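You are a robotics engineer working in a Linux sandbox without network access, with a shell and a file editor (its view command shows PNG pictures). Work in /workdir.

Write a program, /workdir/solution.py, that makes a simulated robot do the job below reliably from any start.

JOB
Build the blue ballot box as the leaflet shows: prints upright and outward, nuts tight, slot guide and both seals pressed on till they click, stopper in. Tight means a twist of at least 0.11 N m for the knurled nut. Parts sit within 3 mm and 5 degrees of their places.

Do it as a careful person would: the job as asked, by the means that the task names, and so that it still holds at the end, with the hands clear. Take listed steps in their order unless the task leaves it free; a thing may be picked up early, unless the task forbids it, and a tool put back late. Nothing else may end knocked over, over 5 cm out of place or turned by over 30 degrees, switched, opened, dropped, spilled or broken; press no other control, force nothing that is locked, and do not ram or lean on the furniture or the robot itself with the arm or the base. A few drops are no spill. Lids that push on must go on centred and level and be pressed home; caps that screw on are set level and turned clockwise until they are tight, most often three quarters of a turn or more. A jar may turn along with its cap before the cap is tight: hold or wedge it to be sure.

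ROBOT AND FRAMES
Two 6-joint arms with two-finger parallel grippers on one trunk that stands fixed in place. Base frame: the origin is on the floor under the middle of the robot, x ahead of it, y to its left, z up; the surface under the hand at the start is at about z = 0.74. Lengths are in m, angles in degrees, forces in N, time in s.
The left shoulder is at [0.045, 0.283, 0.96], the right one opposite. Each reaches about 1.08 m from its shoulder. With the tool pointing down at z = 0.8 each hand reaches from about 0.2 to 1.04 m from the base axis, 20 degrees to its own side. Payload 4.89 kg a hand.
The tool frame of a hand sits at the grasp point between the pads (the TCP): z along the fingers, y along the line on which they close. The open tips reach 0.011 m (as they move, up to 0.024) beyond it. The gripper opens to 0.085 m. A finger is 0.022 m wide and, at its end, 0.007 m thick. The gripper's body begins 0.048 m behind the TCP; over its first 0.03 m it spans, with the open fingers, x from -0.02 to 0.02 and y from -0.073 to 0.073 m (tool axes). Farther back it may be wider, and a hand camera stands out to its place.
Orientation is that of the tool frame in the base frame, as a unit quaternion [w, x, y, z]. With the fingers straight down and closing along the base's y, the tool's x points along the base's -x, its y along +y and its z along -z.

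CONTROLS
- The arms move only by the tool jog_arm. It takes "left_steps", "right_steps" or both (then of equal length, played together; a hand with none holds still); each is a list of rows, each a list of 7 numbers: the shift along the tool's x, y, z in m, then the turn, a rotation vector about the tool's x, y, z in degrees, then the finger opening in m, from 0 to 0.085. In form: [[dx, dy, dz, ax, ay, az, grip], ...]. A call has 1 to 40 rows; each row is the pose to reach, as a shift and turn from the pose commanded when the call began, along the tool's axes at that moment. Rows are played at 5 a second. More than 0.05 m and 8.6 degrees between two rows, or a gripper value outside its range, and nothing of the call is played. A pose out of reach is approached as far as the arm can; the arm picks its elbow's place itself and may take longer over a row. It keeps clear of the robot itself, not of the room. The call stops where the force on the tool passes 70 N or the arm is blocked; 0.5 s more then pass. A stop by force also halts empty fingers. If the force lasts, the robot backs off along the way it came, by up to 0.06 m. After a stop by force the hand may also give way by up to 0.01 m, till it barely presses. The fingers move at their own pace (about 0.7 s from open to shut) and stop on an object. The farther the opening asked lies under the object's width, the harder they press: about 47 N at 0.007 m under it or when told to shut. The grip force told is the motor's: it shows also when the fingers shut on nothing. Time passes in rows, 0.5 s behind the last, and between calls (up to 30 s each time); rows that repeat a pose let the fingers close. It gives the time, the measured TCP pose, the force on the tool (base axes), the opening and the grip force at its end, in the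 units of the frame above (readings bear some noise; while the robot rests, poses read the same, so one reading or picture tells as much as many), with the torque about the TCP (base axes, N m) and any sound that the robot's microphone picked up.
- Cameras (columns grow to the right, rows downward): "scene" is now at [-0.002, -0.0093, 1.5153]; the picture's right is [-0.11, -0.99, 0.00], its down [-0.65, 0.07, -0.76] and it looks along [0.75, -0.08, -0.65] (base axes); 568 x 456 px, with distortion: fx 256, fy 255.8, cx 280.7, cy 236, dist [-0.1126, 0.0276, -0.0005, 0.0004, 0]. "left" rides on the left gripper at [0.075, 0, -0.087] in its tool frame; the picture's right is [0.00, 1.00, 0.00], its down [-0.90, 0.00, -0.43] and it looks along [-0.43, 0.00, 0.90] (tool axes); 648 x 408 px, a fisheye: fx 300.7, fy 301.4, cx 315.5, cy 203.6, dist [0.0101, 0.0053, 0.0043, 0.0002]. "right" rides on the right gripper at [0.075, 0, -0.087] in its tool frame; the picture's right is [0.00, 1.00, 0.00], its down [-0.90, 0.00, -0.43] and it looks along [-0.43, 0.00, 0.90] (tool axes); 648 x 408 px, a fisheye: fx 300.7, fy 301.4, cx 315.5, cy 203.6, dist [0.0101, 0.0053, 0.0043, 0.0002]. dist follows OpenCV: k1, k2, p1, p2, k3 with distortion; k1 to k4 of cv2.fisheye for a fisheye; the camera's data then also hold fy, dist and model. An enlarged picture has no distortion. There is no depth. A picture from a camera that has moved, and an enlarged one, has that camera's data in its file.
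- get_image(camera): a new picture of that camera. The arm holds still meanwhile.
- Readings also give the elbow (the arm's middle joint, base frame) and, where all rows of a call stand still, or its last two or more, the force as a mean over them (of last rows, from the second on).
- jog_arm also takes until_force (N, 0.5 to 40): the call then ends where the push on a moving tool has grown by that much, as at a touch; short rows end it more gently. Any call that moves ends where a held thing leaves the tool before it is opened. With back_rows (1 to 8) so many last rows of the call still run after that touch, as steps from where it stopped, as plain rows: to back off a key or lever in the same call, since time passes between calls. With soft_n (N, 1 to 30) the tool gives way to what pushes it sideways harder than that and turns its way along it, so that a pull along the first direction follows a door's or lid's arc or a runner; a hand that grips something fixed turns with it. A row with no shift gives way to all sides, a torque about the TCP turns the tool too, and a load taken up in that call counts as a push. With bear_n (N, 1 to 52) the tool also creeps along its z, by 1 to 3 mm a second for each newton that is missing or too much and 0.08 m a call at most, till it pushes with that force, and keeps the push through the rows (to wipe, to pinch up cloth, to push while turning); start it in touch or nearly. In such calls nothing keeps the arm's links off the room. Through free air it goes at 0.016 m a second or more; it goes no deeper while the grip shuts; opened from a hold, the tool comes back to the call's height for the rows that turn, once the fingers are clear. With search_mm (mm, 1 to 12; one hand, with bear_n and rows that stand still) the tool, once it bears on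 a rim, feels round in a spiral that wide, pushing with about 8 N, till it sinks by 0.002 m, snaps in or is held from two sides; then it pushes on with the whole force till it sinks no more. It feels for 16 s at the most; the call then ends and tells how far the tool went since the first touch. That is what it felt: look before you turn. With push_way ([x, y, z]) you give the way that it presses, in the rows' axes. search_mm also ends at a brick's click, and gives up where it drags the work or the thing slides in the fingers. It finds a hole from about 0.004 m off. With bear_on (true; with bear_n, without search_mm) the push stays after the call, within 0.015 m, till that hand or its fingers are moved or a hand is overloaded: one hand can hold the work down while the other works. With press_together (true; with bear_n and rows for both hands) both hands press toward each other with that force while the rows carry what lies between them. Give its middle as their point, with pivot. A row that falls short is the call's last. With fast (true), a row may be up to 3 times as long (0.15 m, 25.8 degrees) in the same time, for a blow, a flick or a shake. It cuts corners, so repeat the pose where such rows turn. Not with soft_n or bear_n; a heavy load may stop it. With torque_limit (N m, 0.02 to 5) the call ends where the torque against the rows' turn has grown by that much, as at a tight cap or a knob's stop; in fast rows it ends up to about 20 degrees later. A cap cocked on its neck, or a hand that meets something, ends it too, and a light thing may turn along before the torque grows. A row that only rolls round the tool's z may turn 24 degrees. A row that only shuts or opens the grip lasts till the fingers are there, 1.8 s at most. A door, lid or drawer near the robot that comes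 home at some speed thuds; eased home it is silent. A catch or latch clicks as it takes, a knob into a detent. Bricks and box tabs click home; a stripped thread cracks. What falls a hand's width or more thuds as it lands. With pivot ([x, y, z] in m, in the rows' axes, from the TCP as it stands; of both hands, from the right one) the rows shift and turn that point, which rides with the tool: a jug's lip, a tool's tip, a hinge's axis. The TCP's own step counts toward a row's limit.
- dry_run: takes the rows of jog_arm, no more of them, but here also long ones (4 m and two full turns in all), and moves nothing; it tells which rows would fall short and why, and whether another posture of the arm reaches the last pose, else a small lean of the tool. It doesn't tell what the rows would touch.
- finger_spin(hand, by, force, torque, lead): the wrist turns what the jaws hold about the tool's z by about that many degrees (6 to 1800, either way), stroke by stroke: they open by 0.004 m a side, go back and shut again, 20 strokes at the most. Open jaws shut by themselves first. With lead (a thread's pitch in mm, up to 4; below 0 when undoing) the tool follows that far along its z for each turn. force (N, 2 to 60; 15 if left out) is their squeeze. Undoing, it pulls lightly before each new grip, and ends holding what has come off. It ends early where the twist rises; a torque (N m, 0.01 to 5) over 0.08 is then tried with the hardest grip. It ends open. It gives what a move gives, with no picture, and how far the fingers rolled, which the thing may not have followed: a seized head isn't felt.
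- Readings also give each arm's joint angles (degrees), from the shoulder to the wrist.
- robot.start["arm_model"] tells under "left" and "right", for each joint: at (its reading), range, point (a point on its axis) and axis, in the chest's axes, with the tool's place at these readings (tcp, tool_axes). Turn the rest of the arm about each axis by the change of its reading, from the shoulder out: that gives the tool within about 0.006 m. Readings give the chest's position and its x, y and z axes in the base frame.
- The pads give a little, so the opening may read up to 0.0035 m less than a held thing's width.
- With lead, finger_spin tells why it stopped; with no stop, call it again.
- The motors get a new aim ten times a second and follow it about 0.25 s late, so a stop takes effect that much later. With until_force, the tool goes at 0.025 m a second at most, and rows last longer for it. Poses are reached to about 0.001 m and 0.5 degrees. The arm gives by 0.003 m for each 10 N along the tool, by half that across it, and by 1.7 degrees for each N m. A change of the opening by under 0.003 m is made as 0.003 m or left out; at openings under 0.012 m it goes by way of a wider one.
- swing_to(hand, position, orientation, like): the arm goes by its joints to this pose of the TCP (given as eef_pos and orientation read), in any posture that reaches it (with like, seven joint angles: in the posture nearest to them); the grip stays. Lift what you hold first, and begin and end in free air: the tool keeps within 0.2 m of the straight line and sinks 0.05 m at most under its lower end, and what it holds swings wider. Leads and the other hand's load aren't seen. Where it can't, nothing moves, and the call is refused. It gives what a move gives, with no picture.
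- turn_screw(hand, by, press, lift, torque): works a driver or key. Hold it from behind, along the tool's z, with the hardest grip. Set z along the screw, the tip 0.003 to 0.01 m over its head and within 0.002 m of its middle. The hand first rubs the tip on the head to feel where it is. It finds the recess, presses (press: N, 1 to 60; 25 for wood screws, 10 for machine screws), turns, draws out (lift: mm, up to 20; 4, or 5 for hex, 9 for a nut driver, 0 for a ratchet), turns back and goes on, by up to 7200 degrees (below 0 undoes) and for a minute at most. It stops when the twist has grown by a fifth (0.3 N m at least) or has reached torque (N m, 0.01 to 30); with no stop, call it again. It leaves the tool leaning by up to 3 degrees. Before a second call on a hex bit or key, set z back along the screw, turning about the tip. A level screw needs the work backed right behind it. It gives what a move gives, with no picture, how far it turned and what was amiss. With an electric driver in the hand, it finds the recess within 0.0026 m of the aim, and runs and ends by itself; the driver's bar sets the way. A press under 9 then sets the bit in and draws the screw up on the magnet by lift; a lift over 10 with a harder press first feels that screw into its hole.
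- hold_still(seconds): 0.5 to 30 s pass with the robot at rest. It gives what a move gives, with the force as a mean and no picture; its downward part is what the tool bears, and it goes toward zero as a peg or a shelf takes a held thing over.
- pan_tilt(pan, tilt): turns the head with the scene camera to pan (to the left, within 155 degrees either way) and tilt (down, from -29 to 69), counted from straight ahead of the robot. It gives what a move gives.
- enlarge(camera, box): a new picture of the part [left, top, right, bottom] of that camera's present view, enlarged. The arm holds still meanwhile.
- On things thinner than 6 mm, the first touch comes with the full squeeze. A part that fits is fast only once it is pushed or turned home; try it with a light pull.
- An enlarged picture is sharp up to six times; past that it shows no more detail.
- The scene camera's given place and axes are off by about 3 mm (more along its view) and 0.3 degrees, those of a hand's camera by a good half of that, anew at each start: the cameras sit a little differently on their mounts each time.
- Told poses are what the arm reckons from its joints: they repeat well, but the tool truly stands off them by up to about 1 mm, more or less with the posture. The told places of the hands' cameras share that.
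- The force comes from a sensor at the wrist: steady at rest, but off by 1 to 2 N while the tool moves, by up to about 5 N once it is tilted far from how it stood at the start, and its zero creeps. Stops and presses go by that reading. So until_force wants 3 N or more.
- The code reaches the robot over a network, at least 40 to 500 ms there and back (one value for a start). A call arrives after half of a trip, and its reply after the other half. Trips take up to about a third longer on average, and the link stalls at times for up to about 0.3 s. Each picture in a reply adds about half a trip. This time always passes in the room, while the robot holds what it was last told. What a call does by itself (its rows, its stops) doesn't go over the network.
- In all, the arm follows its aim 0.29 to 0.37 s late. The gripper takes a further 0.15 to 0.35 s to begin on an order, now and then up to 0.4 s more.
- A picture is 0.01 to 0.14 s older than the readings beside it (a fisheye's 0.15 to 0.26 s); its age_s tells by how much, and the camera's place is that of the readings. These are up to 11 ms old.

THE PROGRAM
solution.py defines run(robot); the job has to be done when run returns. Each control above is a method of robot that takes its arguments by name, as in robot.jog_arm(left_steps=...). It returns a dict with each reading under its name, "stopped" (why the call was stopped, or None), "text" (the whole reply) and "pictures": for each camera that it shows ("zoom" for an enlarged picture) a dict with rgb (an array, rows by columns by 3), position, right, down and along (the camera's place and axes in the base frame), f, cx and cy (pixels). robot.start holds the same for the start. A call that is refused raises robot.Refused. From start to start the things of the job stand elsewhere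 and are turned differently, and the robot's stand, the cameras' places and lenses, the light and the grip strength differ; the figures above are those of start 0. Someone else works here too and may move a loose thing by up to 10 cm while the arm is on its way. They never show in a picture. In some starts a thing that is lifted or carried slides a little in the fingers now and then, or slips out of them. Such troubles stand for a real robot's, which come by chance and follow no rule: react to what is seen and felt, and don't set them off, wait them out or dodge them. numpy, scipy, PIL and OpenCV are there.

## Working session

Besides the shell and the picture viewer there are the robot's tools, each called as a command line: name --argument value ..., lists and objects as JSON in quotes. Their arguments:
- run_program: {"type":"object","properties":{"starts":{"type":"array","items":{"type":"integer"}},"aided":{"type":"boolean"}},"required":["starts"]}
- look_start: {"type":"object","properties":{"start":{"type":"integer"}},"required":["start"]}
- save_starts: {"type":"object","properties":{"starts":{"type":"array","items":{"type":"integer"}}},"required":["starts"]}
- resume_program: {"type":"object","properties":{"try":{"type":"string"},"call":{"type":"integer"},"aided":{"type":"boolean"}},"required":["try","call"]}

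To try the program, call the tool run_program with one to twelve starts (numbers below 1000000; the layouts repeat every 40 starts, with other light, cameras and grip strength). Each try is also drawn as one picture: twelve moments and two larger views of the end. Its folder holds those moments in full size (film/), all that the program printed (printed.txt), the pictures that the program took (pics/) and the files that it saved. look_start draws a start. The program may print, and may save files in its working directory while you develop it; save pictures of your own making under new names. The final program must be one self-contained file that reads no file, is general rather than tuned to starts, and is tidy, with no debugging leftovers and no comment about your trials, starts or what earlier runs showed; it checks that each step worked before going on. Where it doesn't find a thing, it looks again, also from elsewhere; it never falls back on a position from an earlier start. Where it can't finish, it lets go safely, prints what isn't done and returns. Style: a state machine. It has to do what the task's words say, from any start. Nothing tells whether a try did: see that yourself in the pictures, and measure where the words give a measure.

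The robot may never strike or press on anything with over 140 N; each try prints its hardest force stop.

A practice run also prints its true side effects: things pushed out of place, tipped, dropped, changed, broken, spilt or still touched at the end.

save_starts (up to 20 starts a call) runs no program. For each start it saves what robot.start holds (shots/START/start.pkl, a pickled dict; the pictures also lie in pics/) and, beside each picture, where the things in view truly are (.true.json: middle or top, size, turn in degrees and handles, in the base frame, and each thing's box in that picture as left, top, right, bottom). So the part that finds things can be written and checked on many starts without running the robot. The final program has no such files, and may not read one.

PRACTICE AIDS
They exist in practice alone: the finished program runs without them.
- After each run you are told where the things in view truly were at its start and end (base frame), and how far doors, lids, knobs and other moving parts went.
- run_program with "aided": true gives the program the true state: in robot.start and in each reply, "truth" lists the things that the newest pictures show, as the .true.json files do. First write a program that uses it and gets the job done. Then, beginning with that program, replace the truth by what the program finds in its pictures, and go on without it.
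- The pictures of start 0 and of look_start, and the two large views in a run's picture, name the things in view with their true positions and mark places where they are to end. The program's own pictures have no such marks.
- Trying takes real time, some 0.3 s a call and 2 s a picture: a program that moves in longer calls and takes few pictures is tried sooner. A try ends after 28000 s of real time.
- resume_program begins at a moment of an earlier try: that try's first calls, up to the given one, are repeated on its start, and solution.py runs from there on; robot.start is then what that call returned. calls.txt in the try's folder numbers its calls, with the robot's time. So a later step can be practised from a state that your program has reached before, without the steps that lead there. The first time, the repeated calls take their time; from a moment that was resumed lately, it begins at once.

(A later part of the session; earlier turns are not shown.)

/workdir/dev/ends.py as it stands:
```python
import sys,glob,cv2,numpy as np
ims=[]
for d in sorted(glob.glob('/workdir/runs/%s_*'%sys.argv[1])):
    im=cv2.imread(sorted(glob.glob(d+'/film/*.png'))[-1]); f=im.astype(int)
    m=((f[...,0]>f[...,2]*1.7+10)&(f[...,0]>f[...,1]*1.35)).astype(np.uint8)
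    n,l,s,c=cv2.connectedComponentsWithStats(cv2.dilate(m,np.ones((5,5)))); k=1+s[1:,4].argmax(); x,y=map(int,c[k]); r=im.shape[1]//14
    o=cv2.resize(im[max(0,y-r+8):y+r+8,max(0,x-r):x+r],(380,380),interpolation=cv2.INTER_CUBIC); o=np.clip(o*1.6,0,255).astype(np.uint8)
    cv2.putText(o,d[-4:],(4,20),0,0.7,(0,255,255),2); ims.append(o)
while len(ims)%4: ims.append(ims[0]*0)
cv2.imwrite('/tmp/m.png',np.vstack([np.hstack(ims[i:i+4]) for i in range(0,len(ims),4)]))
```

```bash
cd /workdir && ls && ls dev && cmp solution.py bak/clean_c16.py && echo same; ls -d */ | head -50; ls tries 2>/dev/null | tail -30
```

```text
bak
dev
pics
runs
shots
solution.py
start0
tmp
build.sh
closeset.py
debug.py
debug_old.py
dr.py
drops.py
e1.py
e10.py
e11.py
e12.py
e13.py
e2.py
e3.py
e4.py
e5.py
e6.py
e7.py
e8.py
e9.py
ef.sh
ends.py
evalfall.py
exp_drop.py
fake.py
fakeall.sh
fakedrop.py
fd.sh
fs.py
kin.py
layouts.py
lf.py
lib0.py
lv.py
meas.py
mem.py
mont.py
p1_geom.py
p2_shapes.py
p3_vision.py
p4_find.py
p5_arm.py
p6_bench.py
p7_plan.py
p8_skills.py
p9_job.py
probes.py
ps.py
refit.py
resume.sh
shifts.py
showdrops.py
sub.py
tools.py
towstat.py
tr.sh
tx.py
vv.py
want1.py
want2.py
want3.py
why.py
same
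bak/
dev/
pics/
runs/
shots/
start0/
tmp/
```

```bash
cd /workdir && cat dev/p9_job.py
```

```text
# ---------------------------------------------------------------- the job

State = enum.Enum("State", "SURVEY MAKE_ROOM POSTS PANELS RACK TOP NUTS SEALS GUIDE STOPPER CHECK RECOVER GIVE_UP END")
FITTING = {State.POSTS: (["post"], State.PANELS), State.PANELS: (PANELS, State.TOP), State.TOP: (["top"], State.NUTS),
           State.NUTS: (["nut"], State.SEALS), State.SEALS: (["seal"], State.GUIDE),
           State.GUIDE: (["guide"], State.STOPPER), State.STOPPER: (["stopper"], State.CHECK)}
PATIENCE, MOST_STEPS = 8, 150


class Job:
    """The state machine: each state does one piece of work and gives the next state."""

    def __init__(self, robot):
        self.robot = robot
        self.builder = Builder(robot)
        self.bench = self.builder.bench
        self.seats = box_seats()
        self.state = self.interrupted = State.SURVEY
        self.trouble, self.setbacks = None, 0

    def run(self):
        for count in itertools.count():
            if self.state is State.END:
                break
            self.state = self.step() if count < MOST_STEPS else self.give_up()

    def step(self):
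        """Does the present state's work; whatever goes wrong in it leads to RECOVER, and in the end to GIVE_UP."""
        handlers = {State.SURVEY: self.survey, State.MAKE_ROOM: self.make_room, State.RACK: self.draw_rack,
                    State.CHECK: self.check, State.RECOVER: self.recover, State.GIVE_UP: self.give_up}
        try:
            return handlers.get(self.state, self.fit_next)()
        except Exception as trouble:
            print(f"{self.state.name}: {trouble}")
            if self.state is not State.RECOVER:
                self.interrupted = self.state
            self.trouble, self.setbacks = trouble, self.setbacks + 1
            return State.GIVE_UP if self.setbacks >= PATIENCE or isinstance(trouble, Hopeless) else State.RECOVER

    def survey(self):
        """Finds the things on the table, and takes a closer look at those that don't stand upright."""
        self.builder.search(COUNTS)
        self.builder.left.table = self.builder.right.table = TABLE_TOP.boxes(at(self.bench.edge, 0, TABLE))
        for thing in small_parts(self.bench):
            if lean_of(thing.pose) > ASKEW:
                self.builder.look_again(thing)
        return State.MAKE_ROOM

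    def make_room(self):
        """Clears small parts away and slides the base to where the right hand reaches all of it."""
        arm, base = self.builder.right, self.bench.one("base")
        goal = base_place(self.bench, arm, self.seats)
        avoid = np.vstack([swept(BASE, base.pose, goal), FINISHED.boxes(goal)])
        if arm.load:
            self.builder.put_away(arm, avoid)
        elif thing := in_the_way(self.bench, arm, goal):
            self.builder.put_aside(thing, avoid)
        elif goal is not base.pose:
            self.builder.slide(arm, base, goal)
        else:
            self.setbacks = 0
            return State.POSTS
        return State.MAKE_ROOM

    def draw_rack(self):
        """Draws the rack a little nearer, by an empty slot, where its other panels are out of reach."""
        left, rack = self.builder.left, self.bench.one("rack")
        if any(panel.fitted for panel in self.bench.all("window")) and not left.load and not self.builder.right.load:
            goal = rack_place(self.bench, left)
            if goal is not rack.pose:
                self.builder.slide(left, rack, goal)
        return State.PANELS

    def fit_next(self):
        kinds, following = FITTING[self.state]
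        seat = next((seat for seat in self.seats if seat.kind in kinds and not seat.done), None)
        if not seat:
            return following
        if not seat.part:
            self.builder.right.heard.clear()
            self.builder.fit(seat)
        if seat.kind == "nut":
            self.builder.screw_down(seat)
        elif seat.kind in ("seal", "guide", "stopper"):
            self.builder.press_home(seat)
        seat.done, self.setbacks = True, 0
        return State.RACK if self.state is State.PANELS else self.state

    def check(self):
        """Takes a last look at the finished box, and takes the hands away."""
        arm = self.builder.right
        self.builder.look_over(self.bench.one("top"))
        for seat in self.seats:
            if seat.kind in ("seal", "stopper"):
                self.builder.confirm(arm, seat.part)
        self.builder.park(arm)
        self.builder.park(self.builder.left)
        print("The ballot box is built.")
        return State.END

    def recover(self):
        """Draws the hands back, sets down what is better taken anew, and finds again what was missed."""
        missed = getattr(self.trouble, "missed", None)
        right, left = self.builder.right, self.builder.left
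        for arm in sorted((left, right), key=lambda arm: bool(arm.load)):
            self.builder.draw_back(arm)
            if arm is left and not left.load:
                self.builder.park(left)
        for arm in (right, left):
            if (load := arm.load) and load.kind not in PANELS:
                if arm is left or load is missed or load.kind == "top" or self.setbacks > 2 or lean_of(load.pose) > 45:
                    self.builder.put_away(arm, FINISHED.boxes(self.bench.one("base").pose), blind=load is missed)
        if self.setbacks % 2 == 0 and not right.load and not left.load:
            for base in self.bench.all("base"):
                self.builder.follow(base)
        if missed in self.bench.things and missed not in (right.load, left.load):
            self.builder.find_again(missed)
        for seat in self.seats:
            if seat.part and seat.part not in self.bench.things:
                seat.part, seat.done = None, False
        return {State.CHECK: State.POSTS, State.PANELS: State.RACK}.get(self.interrupted, self.interrupted)

    def give_up(self):
        """Sets down what the hands hold, takes them away and tells what is left to do."""
        for arm in (self.builder.right, self.builder.left):
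            for action in (self.builder.draw_back, self.builder.put_away, self.builder.park):
                try:
                    action(arm)
                except Exception as trouble:
                    print(trouble)
        left = collections.Counter(seat.kind for seat in self.seats if not seat.done)
        print("Not done:", ", ".join(f"{count} x {kind}" for kind, count in left.items()) or "the last check")
        return State.END


def run(robot):
    Job(robot).run()
```

```bash
cd /workdir && sed -n 1,420p dev/p8_skills.py
```

```text
# ---------------------------------------------------------------- looking

SPOTS = [(0.72, 0.22), (0.93, 0.22), (0.93, 0.04), (0.72, 0.04),
         (0.72, -0.62), (0.93, -0.62), (0.93, -0.38), (0.72, -0.38), (0.72, -0.15), (0.93, -0.15)]
HELD = np.array([1.2 * MM, 0.4 * MM, 1.2 * MM, 0.4, 1.3, 0.4])
IN_PLANE = np.array([1, 0, 1, 0, 1, 0])
PADS = at(z=0.014)
SUSPICIOUS, CONVINCING = 0.15, 0.22


def fit_near(view, shape, pose, spreads, screens):
    """The shape's pose within these spreads, or None; the farther off a pose is, the better it has to fit."""
    best, best_share = refine([view], shape, pose, spreads[0], screens, 4.0)
    for spread, enough, lead in zip(spreads, (0.95, 0.85, 0.6), (0.02, 0.08, 0.08)):
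        if best_share < enough:
            seen, share = locate([view], shape, pose, spread, screens)
            if share > best_share + lead:
                best, best_share = seen, share
    return best if best_share > 0.48 else None


class Crew:
    """Both arms at the bench: moving about and looking at things."""

    def __init__(self, robot):
        self.robot = robot
        self.right, self.left = Arm(robot, "right"), Arm(robot, "left")
        self.bench = Bench()

    def other(self, arm):
        return self.left if arm is self.right else self.right

    def obstacles(self, arm, *without, berth=BERTH):
        other = self.other(arm)
        return np.vstack([self.bench.boxes(arm.load, other.load, *without), other.space(other.pose, berth)])

    def route(self, arm, goal):
        return arm.route(goal, self.obstacles(arm)) or arm.route(goal, self.obstacles(arm, berth=0.0))

    def go(self, arm, goal):
        stops = self.route(arm, goal)
        if not stops:
            raise Trouble(f"the {arm.name} hand has no free way")
        arm.travel(stops)

    def park(self, arm, wide=False):
        goal = at(0.45 - 0.13 * wide, (0.5 + 0.15 * wide) * arm.side, 1.05) @ DOWN
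        if apart(arm.pose, goal) > 0.01:
            self.go(arm, goal)

    def view(self, arm, points):
        view, other = arm.view(points), self.other(arm)
        view.screens.append((hand_shape(other.gap), other.pose))
        return view

    def scan(self, spots, yaw=0.0):
        """A view of the table round each of these spots."""
        views = []
        for x, y in spots:
            arm, point = self.left if y > 0 else self.right, np.array([x, y, TABLE])
            self.park(self.other(arm))
            self.go(arm, arm.within_reach(arm.sighting(point, 0.42, yaw * arm.side, 60 * (x - 0.8))))
            if arm.trust < 0.85 and arm.gap > WIDE - 3 * MM:
                arm.calibrate()
            views.append(self.view(arm, point + np.array([(0.15 * i, 0.17 * j, 0) for i, j in SIGNS])))
        return views

    def search(self, kinds):
        """Looks all over while something of these kinds is missing, the second time from the side."""
        for yaw in (0, -35):
            if set(kinds) & set(self.bench.missing()):
                self.bench.survey(self.scan([(x + 0.001 * yaw, y + 0.002 * yaw) for x, y in SPOTS], yaw))
        for kind in ("base", "top", "rack"):
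            if not self.bench.all(kind):
                raise Hopeless(f"no {kind} is to be seen")

    def close_looks(self, corners):
        """Views of the space within these corners from near by, from above and from two sides."""
        middle, screens = corners.mean(0), self.bench.screens()
        arm = self.left if middle[1] > 0 else self.right
        near = 0.17 + 0.7 * np.ptp(corners, axis=0).max()
        self.park(self.other(arm))
        arm.open_up()
        obstacles, options, views = self.obstacles(arm), [], []
        for extra, yaw, tilt in itertools.product((0, 0.08), range(-120, 121, 30), (-12, 10, 30)):
            T = arm.sighting(middle, near + extra, yaw, tilt)
            eye = (T @ arm.mount)[:3, 3]
            cost = 0.3 * arm.strain([T], WIDE, obstacles) + 3 * extra
            if cost < 0.6:
                options.append((T, unit(eye - middle), cost + hidden(middle + 0.4 * (corners - middle), eye, screens).mean() * 2))
        while options and len(views) < 3:
            def worth(option):
                novelty = min((norm(option[1] - unit(view.eye - middle)) for view in views), default=option[1][2] ** 2)
                return novelty - option[2]
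            if stops := self.route(arm, options.pop(np.argmax([worth(option) for option in options]))[0]):
                arm.travel(stops)
                views.append(self.view(arm, corners))
        return views

    def inspect(self, kind, pose, hints=()):
        """Finds out from near by how such a thing lies that seems to be about there; gives it, or None."""
        shape = SHAPES[kind]
        views = self.close_looks(apply(pose, shape.corners + np.sign(shape.corners - shape.middle) * 8 * MM))
        pose, weight = self.bench.find_fallen(kind, views, [pose, *hints]) if views else (None, 0.0)
        return self.bench.add(kind, pose) if weight > CONVINCING else None

    def catch_up(self, view):
        """Measures the small parts in this view anew, since a falling thing may have nudged them."""
        for thing in small_parts(self.bench):
            if view.inside(view.project(apply(thing.pose, thing.shape.corners))).all():
                pose = fit_near(view, thing.shape, thing.pose, [thing.spread(), thing.spread(4)], self.bench.screens(thing))
                thing.pose = thing.pose if pose is None else pose

    def hunt(self, kind, near, hints=()):
        """Finds a part however it lies: round that place first, then all over the table."""
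        near = np.maximum(near, [self.bench.edge + 0.08, -1])
        spots = sorted(SPOTS, key=lambda spot: norm(spot - near))
        looks = [(near, yaw) for yaw in (0, -60, 35)] + [(spot, yaw) for yaw in (0, -50) for spot in spots]
        mirages = []
        for spot, yaw in looks:
            self.left.open_up()
            self.right.open_up()
            views = self.scan([spot], yaw)
            self.catch_up(views[0])
            for _ in range(2):
                pose, weight = self.bench.find_fallen(kind, views, hints, mirages)
                if weight < SUSPICIOUS:
                    break
                if thing := self.inspect(kind, pose, [T for T in hints if apart(T, pose) < 0.05]):
                    return thing
                mirages.append(pose)
        raise Hopeless(f"no {kind} is to be seen")

    def look_again(self, thing):
        """Makes sure of how a part lies."""
        self.bench.things.remove(thing)
        return self.inspect(thing.kind, thing.pose) or self.hunt(thing.kind, thing.pose[:2, 3])

    def back_in_slot(self, panel):
        """Looks whether a lost panel has dropped into a slot of the rack or of the box, and tells if so."""
        for carrier in {carrier for pose, carrier in panel.haunts if pose[2, 3] < TABLE + 0.02 and lean_of(pose) < ASKEW}:
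            slots = [pose for pose, each in panel.haunts if each is carrier]
            views = self.close_looks(np.vstack([apply(pose, panel.shape.corners) for pose in slots]))
            if (pose := in_slot(panel.kind, views, slots, self.bench.screens())) is not None:
                return bool(self.bench.add(panel.kind, pose, carrier if lean_of(pose) < ASKEW else None))
        return False

    def follow(self, carrier):
        """Looks whether a carrier has been moved with all that is on it, and tells if so."""
        return self.bench.find_moved(carrier, self.scan([carrier.pose[:2, 3]])[0])

    def find_again(self, thing):
        """Finds a thing that wasn't at its place: moved along with its carrier, fallen back, or elsewhere."""
        carries = thing.kind == "holder" or thing.kind == "top" and thing.fitted or self.bench.with_riders(thing)[1:]
        if (carries or thing.carrier) and (self.follow(self.bench.root(thing)) or carries):
            return
        self.bench.things.remove(thing)
        if thing.kind in ("base", "rack"):
            return self.search([thing.kind])
        thing.haunts = thing.haunts or self.bench.haunts(thing)
        if thing.kind in PANELS:
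            return self.back_in_slot(thing) or self.hunt(thing.kind, thing.pose[:2, 3], [thing.pose])
        found = self.hunt(thing.kind, thing.pose[:2, 3], [pose for pose, _ in thing.haunts])
        for pose, carrier in thing.haunts:
            if apart(pose, found.pose) < 5 * MM and lean_of(found.pose) < ASKEW and not thing.fitted:
                found.carrier = carrier
        self.bench.fence()

    def measure(self, arm, thing):
        """The thing's pose in a new picture; None if it isn't about where it was."""
        view, frame = self.view(arm, apply(thing.pose, thing.shape.corners)), self.bench.with_posts(thing)
        return fit_near(view, joined(frame), thing.pose, [thing.spread(), thing.spread(4)], self.bench.screens(*frame))

    def update(self, arm, thing):
        """Measures a thing anew, and makes sure that the plan for it still holds."""
        before, pose = thing.pose, self.measure(arm, thing)
        if pose is None:
            raise Trouble(f"the {thing.kind} isn't where it was", thing)
        flat = thing.kind in SUPPORTS and lean_of(before) < 1.5
        self.bench.move(thing, levelled(pose, before[2, 3]) if flat else pose)
        if apart(before, pose) > 8 * MM:
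            raise Trouble(f"the {thing.kind} has been moved")

    def look_over(self, thing):
        """Measures the base or the plate on it from high above."""
        arm = self.right
        self.go(arm, arm.within_reach(arm.sighting(thing.pose[:3, 3] * [1, 1, 0] + UP * (TABLE + 0.12), 0.26, 10, 0)))
        self.update(arm, thing)

    def measure_load(self, arm, view, free=1.0):
        """Finds how the load lies in the fingers; free weights the ways in which it may have shifted."""
        thing, pads = arm.load, arm.pose @ PADS
        rocks = thing.kind in PANELS and arm is self.left
        slip = IN_PLANE + [0, 0, 0, 2 if thing.kind == "top" else rocks, 0, rocks]
        spreads = [HELD * np.maximum(free * (1 + scale * slip), 0.01) for scale in (0, 2, 6)]
        seen = fit_near(view, thing.shape.moved(inv(PADS) @ arm.hold), pads, spreads, self.bench.screens(thing))
        if seen is None:
            raise Trouble(f"the {thing.kind} can't be made out in the fingers", thing)
        arm.hold = inv(arm.pose) @ seen @ inv(PADS) @ arm.hold
        thing.pose = arm.pose @ arm.hold

    def own_look(self, arm):
        """Measures the load with its hand's camera, which sees a panel only edge on."""
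        view = self.view(arm, apply(arm.load.pose, arm.load.shape.corners))
        self.measure_load(arm, view, 1 - IN_PLANE if arm.load.kind in PANELS else 1.0)

    def side_look(self, drop):
        """Measures the right hand's panel against the base with the left camera, from clear of its way down."""
        left, right, base = self.left, self.right, self.bench.one("base")
        panel = right.load
        obstacles = np.vstack([self.obstacles(left), right.space(at(z=-drop) @ right.pose)])
        poses = [left.sighting(panel.pose[:3, 3], distance, yaw, 45) for distance in (0.33, 0.4) for yaw in range(-110, 1, 10)]
        costs = [left.strain([T], left.gap, obstacles) - 30 * clearance(left.links(T), obstacles)
                 - 3 * abs(T[:3, 2] @ panel.pose[:3, 1]) for T in poses]
        if np.isinf(min(costs)):
            raise Trouble("the left hand can't get a look at the panel")
        self.go(left, poses[np.argmin(costs)])
        view = self.view(left, np.vstack([apply(thing.pose, thing.shape.corners) for thing in (panel, base)]))
        frame = self.bench.with_posts(base)
        seen = fit_near(view, joined(frame), base.pose, [RESTING * [0.5, 0.5, 1.7, 0.7, 0.7, 0.15]], self.bench.screens(*frame))
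        if seen is not None:
            view.camera = base.pose @ inv(seen) @ view.camera
        self.measure_load(right, view, IN_PLANE)

    def rod_shift(self, arm, seat):
        """How far the seat's rod stands from where the plate puts it."""
        base = self.bench.one("base")
        shaft = Shape([rod(seat.corner, FLOOR + POST_HIGH + PLATE)])
        view = self.view(arm, apply(base.pose, shaft.corners))
        seen = fit_near(view, shaft, base.pose, [[0.7 * MM, 0.7 * MM, 0.2 * MM, 0.01, 0.01, 0.01]], self.bench.screens(base))
        return np.eye(4) if seen is None else at(*(seen - base.pose)[:2, 3])

    def confirm(self, arm, thing):
        """Sees that a part sits in its place, looking a second time from farther off if need be."""
        for yaw in (None, 20, -30):
            if yaw:
                self.go(arm, arm.within_reach(arm.sighting(apply(thing.pose, thing.shape.middle), 0.26, yaw, 15)))
            pose = self.measure(arm, thing)
            if pose is not None and apart(pose, thing.pose) < 3 * MM and lean_of(pose) < 4:
                return pose
        raise Trouble(f"the {thing.kind} doesn't sit in its place", thing)


def tick_height(view, panel):
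    """How far over the panel's middle the print's red tick shows, which is in its upper half; 0 if it doesn't show."""
    x, z = np.meshgrid(np.arange(-30, 31) * MM, np.arange(5, 105) * MM)
    red = sample(np.float32(tinted(view, "red")[0]), view.project(apply(panel.pose, np.dstack([x, 0 * x, z])))) > 0.5
    return z[red].mean() - panel.shape.middle[2] if red.sum() > 40 else 0.0


# ---------------------------------------------------------------- handling

PROBES = [(0, 0), (1.2, 0), (-1.2, 0), (0, 1.3), (0, -1.3), (1.2, 1.3), (-1.2, -1.3), (1.2, -1.3), (-1.2, 1.3)]
FLIP = site(z=PANEL_HIGH) @ rx(180)
NUT_PITCH, STROKE, TIGHT = 0.8 * MM, 320, 0.16


class Builder(Crew):
    """The hands' skills; each raises Trouble where it finds that it didn't work."""

    def stand_by(self, arm, thing, grip):
        """Brings the open fingers near a thing and measures it from there."""
        arm.fingers(grip.width + grip.spare)
        self.go(arm, thing.pose @ grip.pose @ at(z=-STAND_OFF))
        self.update(arm, thing)

    def pinch(self, arm, thing, grip):
        """Moves in and shuts the fingers; at the base's low rim their tips go right down to its floor."""
        T = thing.pose @ grip.pose @ at(z=2 * MM * (thing.kind == "base"))
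        near = T @ at(z=-0.025)
        arm.play(arm.line(arm.aim, near, 0.015) + arm.line(near, T, 0.005) + [T], until_force=6)
        if apart(arm.pose, T) > 4 * MM:
            raise Trouble(f"the fingers met something on the way to the {thing.kind}", thing)
        arm.fingers(0.0)
        thing.width, thing.source, arm.hold = grip.width, thing.pose, inv(arm.pose) @ thing.pose

    def close_on(self, arm, thing, grip):
        self.pinch(arm, thing, grip)
        if not arm.grips(grip.width):
            raise Trouble(f"the fingers missed the {thing.kind}", thing)
        arm.hold[1, 3] = inv(grip.pose)[1, 3]

    def lift(self, arm, thing, grip):
        self.stand_by(arm, thing, grip)
        self.close_on(arm, thing, grip)
        arm.load, thing.haunts, thing.carrier = thing, self.bench.haunts(thing), None
        arm.shift(at(z=LIFTS[thing.kind]) @ arm.aim, 0.01)

    def pick(self, arm, things, ways):
        """Lifts the first of the things that the hand can carry along one of the ways; tells if there was one."""
        for thing in things:
            obstacles = self.obstacles(arm, thing)
            if choice := best_grip(arm, thing, GRIPS[thing.kind], ways, obstacles, obstacles):
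                self.lift(arm, thing, choice[0])
                return True
        return False

    def let_go(self, arm, spare=8 * MM):
        arm.load = None
        arm.fingers(min(WIDE, max(13 * MM, arm.gap + spare)))
        arm.shift(arm.within_reach(arm.aim @ at(z=-STAND_OFF)))

    def slide(self, arm, thing, goal):
        """Pinches a thing that carries others and slides it along the table."""
        self.park(self.other(arm))
        grip = sliding_grip(self.bench, arm, thing, goal)
        if not grip:
            raise Trouble(f"the {arm.name} hand can't get at the {thing.kind}")
        self.stand_by(arm, thing, grip)
        self.close_on(arm, thing, grip)
        origin = thing.pose @ thing.origin
        arm.play([T @ inv(arm.hold) for T in sliding(thing.pose, goal, 0.005)], until_force=25)
        self.bench.move(thing, levelled(arm.pose @ arm.hold, TABLE))
        thing.origin = inv(thing.pose) @ origin
        self.let_go(arm)
        self.update(arm, thing)
        if apart(thing.pose, goal) > 0.012:
            raise Trouble(f"the {thing.kind} didn't slide all the way")

    def set_down(self, arm, pose, blind=False):
        """Lowers the load to that pose; blind, it is lowered by feel alone and the fingers open wider."""
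        thing = arm.load
        self.go(arm, at(z=0.025) @ pose @ inv(arm.hold))
        if not blind:
            self.own_look(arm)
            arm.shift(at(z=6 * MM) @ pose @ inv(arm.hold))
        arm.sink(np.arange(1, 33 if blind else 11) * MM, 4)
        self.let_go(arm, 0.025 if blind else 8 * MM)
        thing.pose, thing.haunts = pose, []

    def move_off(self, thing, avoid):
        """Sets a part on a free spot of the table, upright or as much nearer to that as a hand can; tells if one could."""
        spots, turned_over = free_spots(self.bench, self.right, thing, avoid), lean_of(thing.pose) > 20
        for plan, arm in itertools.product((righting, removal), (self.right, self.left)):
            if choice := spots and plan(arm, thing, spots, self.bench.boxes(thing)):
                self.park(self.other(arm))
                self.lift(arm, thing, choice[0])
                self.set_down(arm, choice[1][-1], blind=plan is removal)
                if turned_over or plan is removal:
                    self.look_again(thing)
                return True
        return False

    def put_aside(self, thing, avoid):
        """Moves a part to a free spot, or else moves what hems it in: another part, or the box."""
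        if self.move_off(thing, avoid):
            return
        berth = grown(thing.boxes(), 0.03)
        beside = [each for each in small_parts(self.bench) if each is not thing and clearance(each.boxes(), berth) < 0]
        if not any(self.move_off(each, np.vstack([avoid, berth])) for each in beside):
            if (goal := place_apart(self.bench, self.right, thing)) is None:
                raise Trouble(f"no hand can get at the {thing.kind}", thing)
            self.slide(self.right, self.bench.one("base"), goal)
        self.look_again(thing)

    def put_away(self, arm, avoid=NOTHING, blind=False):
        """Sets whatever the hand holds on a free spot of the table, or else back where it came from."""
        if thing := arm.load:
            ways = []
            if thing.kind in PANELS:
                ways = placings(thing, free_spots(self.bench, arm, thing, avoid), DOWN @ rx(40) @ arm.hold)
            elif thing.kind != "top":
                attitude = thing.pose if lean_of(thing.pose) > 20 else ry(0)
                ways = placings(thing, free_spots(self.bench, self.right, thing, avoid), attitude)
            way = easiest(arm, ways, self.obstacles(arm))
            self.set_down(arm, way[-1] if way else thing.source, blind)

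    def draw_back(self, arm):
        """Frees an empty hand along its fingers, and raises a full one."""
        if arm.load:
            arm.shift(arm.within_reach(at(z=np.clip(1.0 - arm.pose[2, 3], 0.02, 0.13)) @ arm.pose), 0.01)
        elif clearance(arm.body(arm.pose, arm.gap), self.bench.boxes()) < 0.03:
            self.let_go(arm)

    def tow(self, panel):
        """Drags a fallen panel toward the table's edge with two fingertips pressed on it."""
        small, obstacles = small_parts(self.bench), self.obstacles(self.left, panel)
        way = (towing_way(self.bench, self.left, panel, obstacles, self.bench.boxes(panel))
               or towing_way(self.bench, self.left, panel, obstacles, self.bench.boxes(panel, *small)))
        if not way:
            if (goal := holder_place(self.bench, self.left, panel)) is None:
                raise Trouble(f"the {panel.kind} panel is hemmed in", panel)
            self.slide(self.left, self.bench.one("holder"), goal)
            return self.look_again(panel)
        lane = np.vstack([panel.shape.boxes(T @ resting(panel.shape, rx(90))) for T in way])
        if thing := next((thing for thing in small if clearance(lane, thing.boxes()) < 3 * MM), None):
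            return self.put_aside(thing, np.vstack([lane, FINISHED.boxes(self.bench.one("base").pose)]))
        flat = abs(panel.pose[2, 1]) > 0.995
        gap, high = 0.04 * flat, apply(panel.pose, panel.shape.middle)[2] - TABLE + 2 * MM
        tips = [at(z=high + finger_tip(gap)) @ pointing(yaw) for yaw in range(0, 360, 30)]
        options = [(arm, [T @ tool for T in way[:count]]) for count in (len(way), 12, 6, 3)[not flat:]
                   for arm in (self.left, self.right) for tool in tips]
        costs = [arm.strain(poses, gap, self.bench.boxes(panel)) - len(poses) for arm, poses in options]
        if np.isinf(min(costs)):
            raise Trouble(f"no hand can get at the {panel.kind} panel", panel)
        arm, poses = options[np.argmin(costs)]
        self.park(self.other(arm), wide=True)
        arm.grip = gap
        self.go(arm, at(z=0.025) @ poses[0])
        arm.sink(np.arange(2, 40, 2) * MM, 4)
        arm.drag(poses, 7)
        arm.shift(at(z=0.05) @ arm.aim)
        panel.pose = at(*(arm.pose - poses[0])[:2, 3]) @ panel.pose
        self.look_again(panel)

    def take_up(self, kind):
        """The left hand takes a panel: a fallen one first, else one from the rack; tells if that stands upright."""
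        left = self.left
        for _ in range(8):
            panel = next((panel for panel in self.bench.loose(kind) if not panel.carrier), None)
            if not panel:
                if self.pick(left, self.bench.loose(kind), [[]]):
                    return True
                break
            self.park(self.right, wide=True)
            obstacles = self.obstacles(left, panel)
            if choice := best_grip(left, panel, edge_grips(panel), [[]], obstacles, obstacles):
                self.stand_by(left, panel, choice[0])
```

```bash
cd /workdir && ls runs | tail -30; wc -l dev/p*.py
```

```text
052_start6010
052_start6011
053_start6009
054_start6009
055_start6009
056_start6009
057_start6012
057_start6013
057_start6014
057_start6015
057_start6016
057_start6017
057_start6018
057_start6019
057_start6020
057_start6021
057_start6022
057_start6023
058_start6052
058_start6053
058_start6054
058_start6055
058_start6056
058_start6057
058_start6058
058_start6059
058_start6060
058_start6061
058_start6062
058_start6063
   225 dev/p1_geom.py
    81 dev/p2_shapes.py
   243 dev/p3_vision.py
   252 dev/p4_find.py
   269 dev/p5_arm.py
   359 dev/p6_bench.py
   285 dev/p7_plan.py
   622 dev/p8_skills.py
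   139 dev/p9_job.py
    10 dev/probes.py
    12 dev/ps.py
  2497 total
```

```bash
cd /workdir && sed -n 420,622p dev/p8_skills.py
```

```text
                self.stand_by(left, panel, choice[0])
                self.pinch(left, panel, choice[0])
                left.shift(left.within_reach(at(z=0.09) @ left.aim), 0.006)
                left.load, left.hold, panel.haunts = panel, squared(left.hold), []
                left.check_load()
                left.hold = left.hold @ rz(180 * (left.hold[2, 0] < 0))
                left.hold = left.hold @ FLIP if left.hold[2, 2] > 0 else left.hold
                return False
            self.tow(panel)
        raise Trouble(f"the left hand can't get at the {kind} panel")

    def present(self):
        """The left hand holds out its panel, and the right camera measures it; gives the view."""
        left, right = self.left, self.right
        pose = handover_pose(left, right, self.bench.edge, self.bench.boxes(left.load))
        sight = right.sighting(apply(pose, left.load.shape.middle), 0.22, 105 + yaw_of(pose), 45)
        if clearance(right.body(sight, right.gap), left.space(left.pose)) < 0.012:
            self.park(right, wide=True)
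            self.go(left, pose @ inv(left.hold))
        self.go(right, sight)
        self.go(left, pose @ inv(left.hold))
        face = self.view(right, apply(left.load.pose, left.load.shape.corners))
        self.measure_load(left, face)
        tick = tick_height(face, left.load) if left.load.kind == "printed" else MM
        if angle_between(left.load.pose, pose) > 2:
            self.go(left, pose @ inv(left.hold))
        return tick

    def pass_panel(self, kind):
        """The left hand takes a panel and holds it out with its print upright; the right takes it by its top edge."""
        left, right = self.left, self.right
        upright = bool(left.load) or self.take_up(kind)
        panel, grip = left.load, taking_over(kind)
        for _ in range(3):
            tick = self.present()
            if tick > 0 or tick == 0 and upright:
                break
            left.hold, upright = left.hold @ FLIP, tick < 0
        else:
            raise Trouble("the panel's print can't be made out")
        right.grip = 0.02
        self.go(right, panel.pose @ grip.pose @ at(z=-0.04))
        self.measure_load(left, self.view(right, apply(panel.pose, panel.shape.corners)), 2 * (1 - IN_PLANE))
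        self.close_on(right, panel, grip)
        right.load, right.hold = panel, right.hold @ rz(180 * (tick == 0))
        self.let_go(left)
        self.go(left, at(0.6, 0.35, 1.05) @ pointing(-90, 40))

    def align(self, arm, seat):
        """Brings the load over its seat and measures both; gives the pose in which it will sit."""
        host, top = self.bench.one(seat.host), self.bench.one("top")
        poses = seat.poses(self.bench)
        costs = [way_strain(arm, seat.way(T), inv(arm.hold), arm.load.width, self.obstacles(arm)) for T in poses]
        local = inv(host.pose) @ poses[np.argmin(costs)]

        def over():
            return at(z=seat.hover) @ host.pose @ local @ inv(arm.hold)

        arm.load.haunts.append((seat.way(host.pose @ local)[1], None))
        self.go(arm, over())
        if arm.load is not top:
            try:
                self.update(arm, top if top.fitted else host)
            except Trouble:
                self.look_over(top if top.fitted else host)
                self.go(arm, over())
        for _ in range(3):
            if apart(over(), arm.pose) > 3 * MM or angle_between(over(), arm.pose) > 1.5:
                arm.shift(over())
            self.own_look(arm)
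            if seat.kind in PANELS:
                self.side_look(seat.hover)
            if apart(over(), arm.pose) < 4 * MM and angle_between(over(), arm.pose) < 2:
                break
        return (np.eye(4) if seat.corner is None else self.rod_shift(arm, seat)) @ host.pose @ local

    def settle(self, arm, pose):
        """Moves the load's foot to that pose, making up for how the arm misses its aim."""
        aim = pose @ inv(arm.hold)
        for _ in range(5):
            arm.play(arm.line(arm.aim, aim, 0.005) + [aim])
            miss = (pose - arm.load.pose)[:3, 3]
            if norm(miss[:2]) < 0.55 * MM:
                break
            aim = at(*0.7 * miss) @ aim

    def insert(self, arm, seat, pose):
        """Feels the load into its opening, trying round the aim where it catches, and lowers it till it rests."""
        def height():
            return (arm.load.pose - pose)[2, 3]

        for x, y in PROBES:
            self.settle(arm, pose @ site(x, y, 3) @ at(z=seat.entry))
            arm.sink(np.arange(1, 9 + 0.4 * seat.push) * 0.8 * MM, seat.push)
            if height() < seat.entry - 2.6 * MM:
                break
            arm.shift(at(z=4 * MM) @ arm.aim)
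        else:
            raise Trouble(f"the {seat.kind} doesn't find its opening", arm.load if seat.kind in ROUND else None)
        for more in (2, 8, 16):
            near = max(MM, height() - seat.rest - 3 * MM)
            arm.sink([*np.arange(5 * MM, near, 5 * MM), *(near + np.arange(7) * MM)], seat.push + more)
            if height() < seat.rest + min(4 * MM, 0.3 * (seat.entry - seat.rest)):
                return
        raise Trouble(f"the {seat.kind} sticks on its way down")

    def fetch(self, seat):
        """Gets a part for that seat into the right hand."""
        arm = self.right
        if not self.bench.loose(seat.kind):
            self.hunt(seat.kind, np.array(SPOTS[-2]))
        if seat.kind in PANELS:
            return self.pass_panel(seat.kind)
        self.park(self.left)
        if seat.kind == "top":
            self.look_over(self.bench.one("base"))
        for _ in range(7):
            things = sorted(self.bench.loose(seat.kind), key=lambda thing: norm(thing.pose[:3, 3] - arm.shoulder))
            askew = [thing for thing in things if lean_of(thing.pose) > 20 and thing.kind != "top"]
            if not askew and self.pick(arm, things, [seat.way(T) for T in seat.poses(self.bench)]):
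                return
            if seat.kind == "top":
                break
            self.put_aside((askew or things)[0], FINISHED.boxes(self.bench.one("base").pose))
            self.park(self.left)
        raise Trouble(f"the right hand can't get at the {seat.kind}")

    def fit(self, seat):
        """Sets a part in its seat, unless one has dropped into it, and sees that it sits there."""
        arm = self.right
        thing = next((each for each in self.bench.loose(seat.kind) if seat.holds(self.bench, each)), None)
        if arm.load or not thing:
            if not arm.load:
                self.fetch(seat)
            thing, pose = arm.load, self.align(arm, seat)
            self.insert(arm, seat, pose)
            arm.load, thing.pose, thing.haunts = None, at(z=seat.rest) @ pose, []
            self.let_go(arm)
        seen = self.confirm(arm, thing)
        if seat.kind in ("top", "guide", "nut"):
            thing.pose = levelled(seen, thing.pose[2, 3])
        thing.carrier, thing.fitted, thing.haunts, seat.part = self.bench.one(seat.host), True, [], thing

    def screw_down(self, seat):
        """Runs the nut down its rod in long strokes, then tries that it is tight."""
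        arm, nut = self.right, seat.part
        plate, lead = seat.poses(self.bench)[0][2, 3], NUT_PITCH * STROKE / 360

        def round_nut(back=0.0):
            return arm.tool((nut.pose @ GRIPS["nut"][0].pose)[:3, 3] + back * UP, -UP, arm.twist(arm.aim))

        arm.grip = 0.028
        self.go(arm, round_nut(0.035))
        arm.play(arm.line(arm.aim, round_nut(), 0.005), until_force=6)
        stopped = False
        for _ in range(16):
            arm.grip = 0.028
            arm.roll(arm.twist(arm.aim) - STROKE / 2)
            if (pose := self.measure(arm, nut)) is not None and apart(pose, nut.pose) < 5 * MM:
                nut.pose = levelled(pose, pose[2, 3])
            if stopped and nut.pose[2, 3] < plate + seat.rest / 2:
                break
            if apart(arm.pose, round_nut()) > MM or lean_of(arm.aim @ DOWN) > 0.7:
                arm.shift(round_nut())
            arm.grip = 0.017
            stopped = arm.roll(STROKE, lead, torque_limit=TIGHT + 0.04)
            if arm.gap < arm.grip + 0.6 * MM:
                raise Trouble("the nut isn't between the fingers", nut)
            nut.pose = at(z=0 if stopped else -lead) @ nut.pose
        else:
            raise Trouble("the nut doesn't run down")
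        arm.roll(90)
        reply = arm.read(self.robot.finger_spin(hand=arm.name, by=360, lead=NUT_PITCH / MM, torque=TIGHT))
        arm.aim = arm.pose
        self.let_go(arm)
        if "rose to the torque" not in reply["text"]:
            raise Trouble("the nut isn't tight")

    def press_home(self, seat):
        """Presses on the part's top with the fingertips, harder each time, till it clicks; the stopper has no catch."""
        arm, thing = self.right, seat.part
        arm.grip = 0.013 if thing.kind == "guide" else 0.0
        tips = [T @ at(z=thing.shape.high[2]) @ DOWN @ at(z=-finger_tip(arm.grip)) for T in all_round(seat.symmetry, thing.pose)]
        touch = min(tips, key=lambda T: abs(arm.twist(T) - arm.twist(arm.aim)) + 360 * (abs(arm.twist(T)) > 172))
        arm.fingers(arm.grip)
        self.go(arm, at(z=0.025) @ touch)
        arm.sink([*np.arange(5, 21, 5) * MM, *np.arange(21, 31) * MM], 4)
        proud = (arm.pose - touch)[2, 3]
        if abs(proud) > 5 * MM:
            raise Trouble(f"the fingertips missed the {thing.kind}", thing)
        if proud > 1.8 * MM and thing.kind == "guide":
            thing.pose, thing.fitted, seat.part = at(z=proud) @ thing.pose, False, None
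            raise Trouble("the guide hangs over its slot")
        for force in (24, 38, 52):
            if not arm.clicked():
                arm.play([arm.aim] * 10, bear_n=force)
                arm.aim = arm.pose
        way = seat.poses(self.bench)[0][2, 3] - thing.pose[2, 3]
        home = (arm.pose - touch)[2, 3] < way + 1.5 * MM if thing.kind == "stopper" else arm.clicked()
        arm.shift(at(z=0.05) @ touch)
        if not home:
            raise Trouble(f"the {thing.kind} doesn't go home")
        thing.pose = at(z=way) @ thing.pose
```

```bash
cd /workdir/runs/058_start6055 && cat printed.txt && ls && ls pics | wc -l && tail -120 calls.txt | cut -c1-200
```

```text
PANELS: the printed has been moved
PANELS: the printed sticks on its way down
PANELS: the printed sticks on its way down
PANELS: the printed can't be made out in the fingers
PANELS: the printed can't be made out in the fingers
PANELS: the printed can't be made out in the fingers
PANELS: the printed can't be made out in the fingers
PANELS: the printed can't be made out in the fingers
Not done: 1 x printed, 1 x top, 4 x nut, 2 x seal, 1 x guide, 1 x stopper
calls.txt
film
film.png
pics
printed.txt
solution.py
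168
182 396.5 s jog_arm
183 396.6 s enlarge
184 400.4 s jog_arm
185 401.5 s jog_arm
186 404.2 s jog_arm
187 408.9 s jog_arm
188 411.2 s jog_arm
189 412.7 s jog_arm
190 414.6 s jog_arm
191 414.7 s enlarge
192 416.1 s jog_arm
193 419.1 s jog_arm
194 419.2 s enlarge
195 424.3 s jog_arm
196 425.4 s jog_arm
197 426.5 s jog_arm
198 430.6 s jog_arm
199 430.7 s enlarge
200 435.5 s jog_arm
201 436.9 s jog_arm
202 438.8 s jog_arm
203 442.6 s jog_arm
204 445.1 s jog_arm
205 445.1 s enlarge
206 449.7 s jog_arm
207 449.8 s enlarge
208 453.2 s jog_arm
209 454.7 s jog_arm
210 456.0 s jog_arm
211 457.8 s jog_arm
212 460.1 s jog_arm
213 463.0 s jog_arm
214 463.1 s enlarge
215 466.3 s enlarge
216 469.7 s jog_arm
217 469.8 s enlarge
218 473.6 s jog_arm
219 474.6 s jog_arm
220 475.7 s jog_arm
221 476.8 s jog_arm
222 477.9 s jog_arm
223 480.6 s jog_arm
224 481.7 s jog_arm
225 483.0 s jog_arm
226 484.9 s jog_arm
227 488.8 s jog_arm
228 490.9 s jog_arm
229 493.4 s jog_arm
230 493.5 s enlarge
231 497.9 s jog_arm
232 498.0 s enlarge
233 502.6 s jog_arm
234 502.6 s enlarge
235 507.0 s jog_arm
236 508.1 s jog_arm
237 508.2 s enlarge
238 510.3 s jog_arm
239 510.4 s enlarge
240 514.7 s jog_arm
241 514.8 s enlarge
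242 516.6 s jog_arm
243 516.7 s enlarge
244 520.8 s jog_arm
245 521.8 s jog_arm
246 522.9 s jog_arm
247 524.0 s jog_arm
248 526.7 s jog_arm
249 528.3 s jog_arm
250 529.5 s jog_arm
251 531.0 s jog_arm
252 534.9 s jog_arm
253 537.2 s jog_arm
254 539.8 s jog_arm
255 539.9 s enlarge
256 542.8 s enlarge
257 547.9 s jog_arm
258 548.0 s enlarge
259 555.4 s jog_arm
260 557.0 s jog_arm
261 559.4 s jog_arm
262 559.5 s enlarge
263 562.4 s enlarge
264 568.6 s jog_arm
265 570.5 s jog_arm
266 570.6 s enlarge
267 578.3 s jog_arm
268 579.4 s jog_arm
269 580.9 s jog_arm
270 583.4 s jog_arm
271 583.5 s enlarge
272 586.4 s enlarge
273 591.6 s jog_arm
274 592.7 s jog_arm
275 592.8 s enlarge
276 600.6 s jog_arm
277 601.7 s jog_arm
278 603.4 s jog_arm
279 605.7 s jog_arm
280 605.8 s enlarge
281 608.7 s enlarge
282 613.6 s jog_arm
283 613.7 s enlarge
284 621.2 s jog_arm
285 622.7 s jog_arm
286 624.8 s jog_arm
287 624.9 s enlarge
288 628.0 s enlarge
289 632.9 s jog_arm
290 633.0 s enlarge
291 637.5 s jog_arm
292 642.4 s jog_arm
293 643.4 s jog_arm
294 644.5 s jog_arm
295 644.6 s enlarge
296 646.5 s jog_arm
297 649.2 s jog_arm
298 650.9 s jog_arm
299 652.8 s jog_arm
300 656.1 s jog_arm
301 660.6 s jog_arm
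```

```bash
cd /workdir && export OMP_NUM_THREADS=1 && python3 dev/ends.py 058
```

```text
(no output)
```

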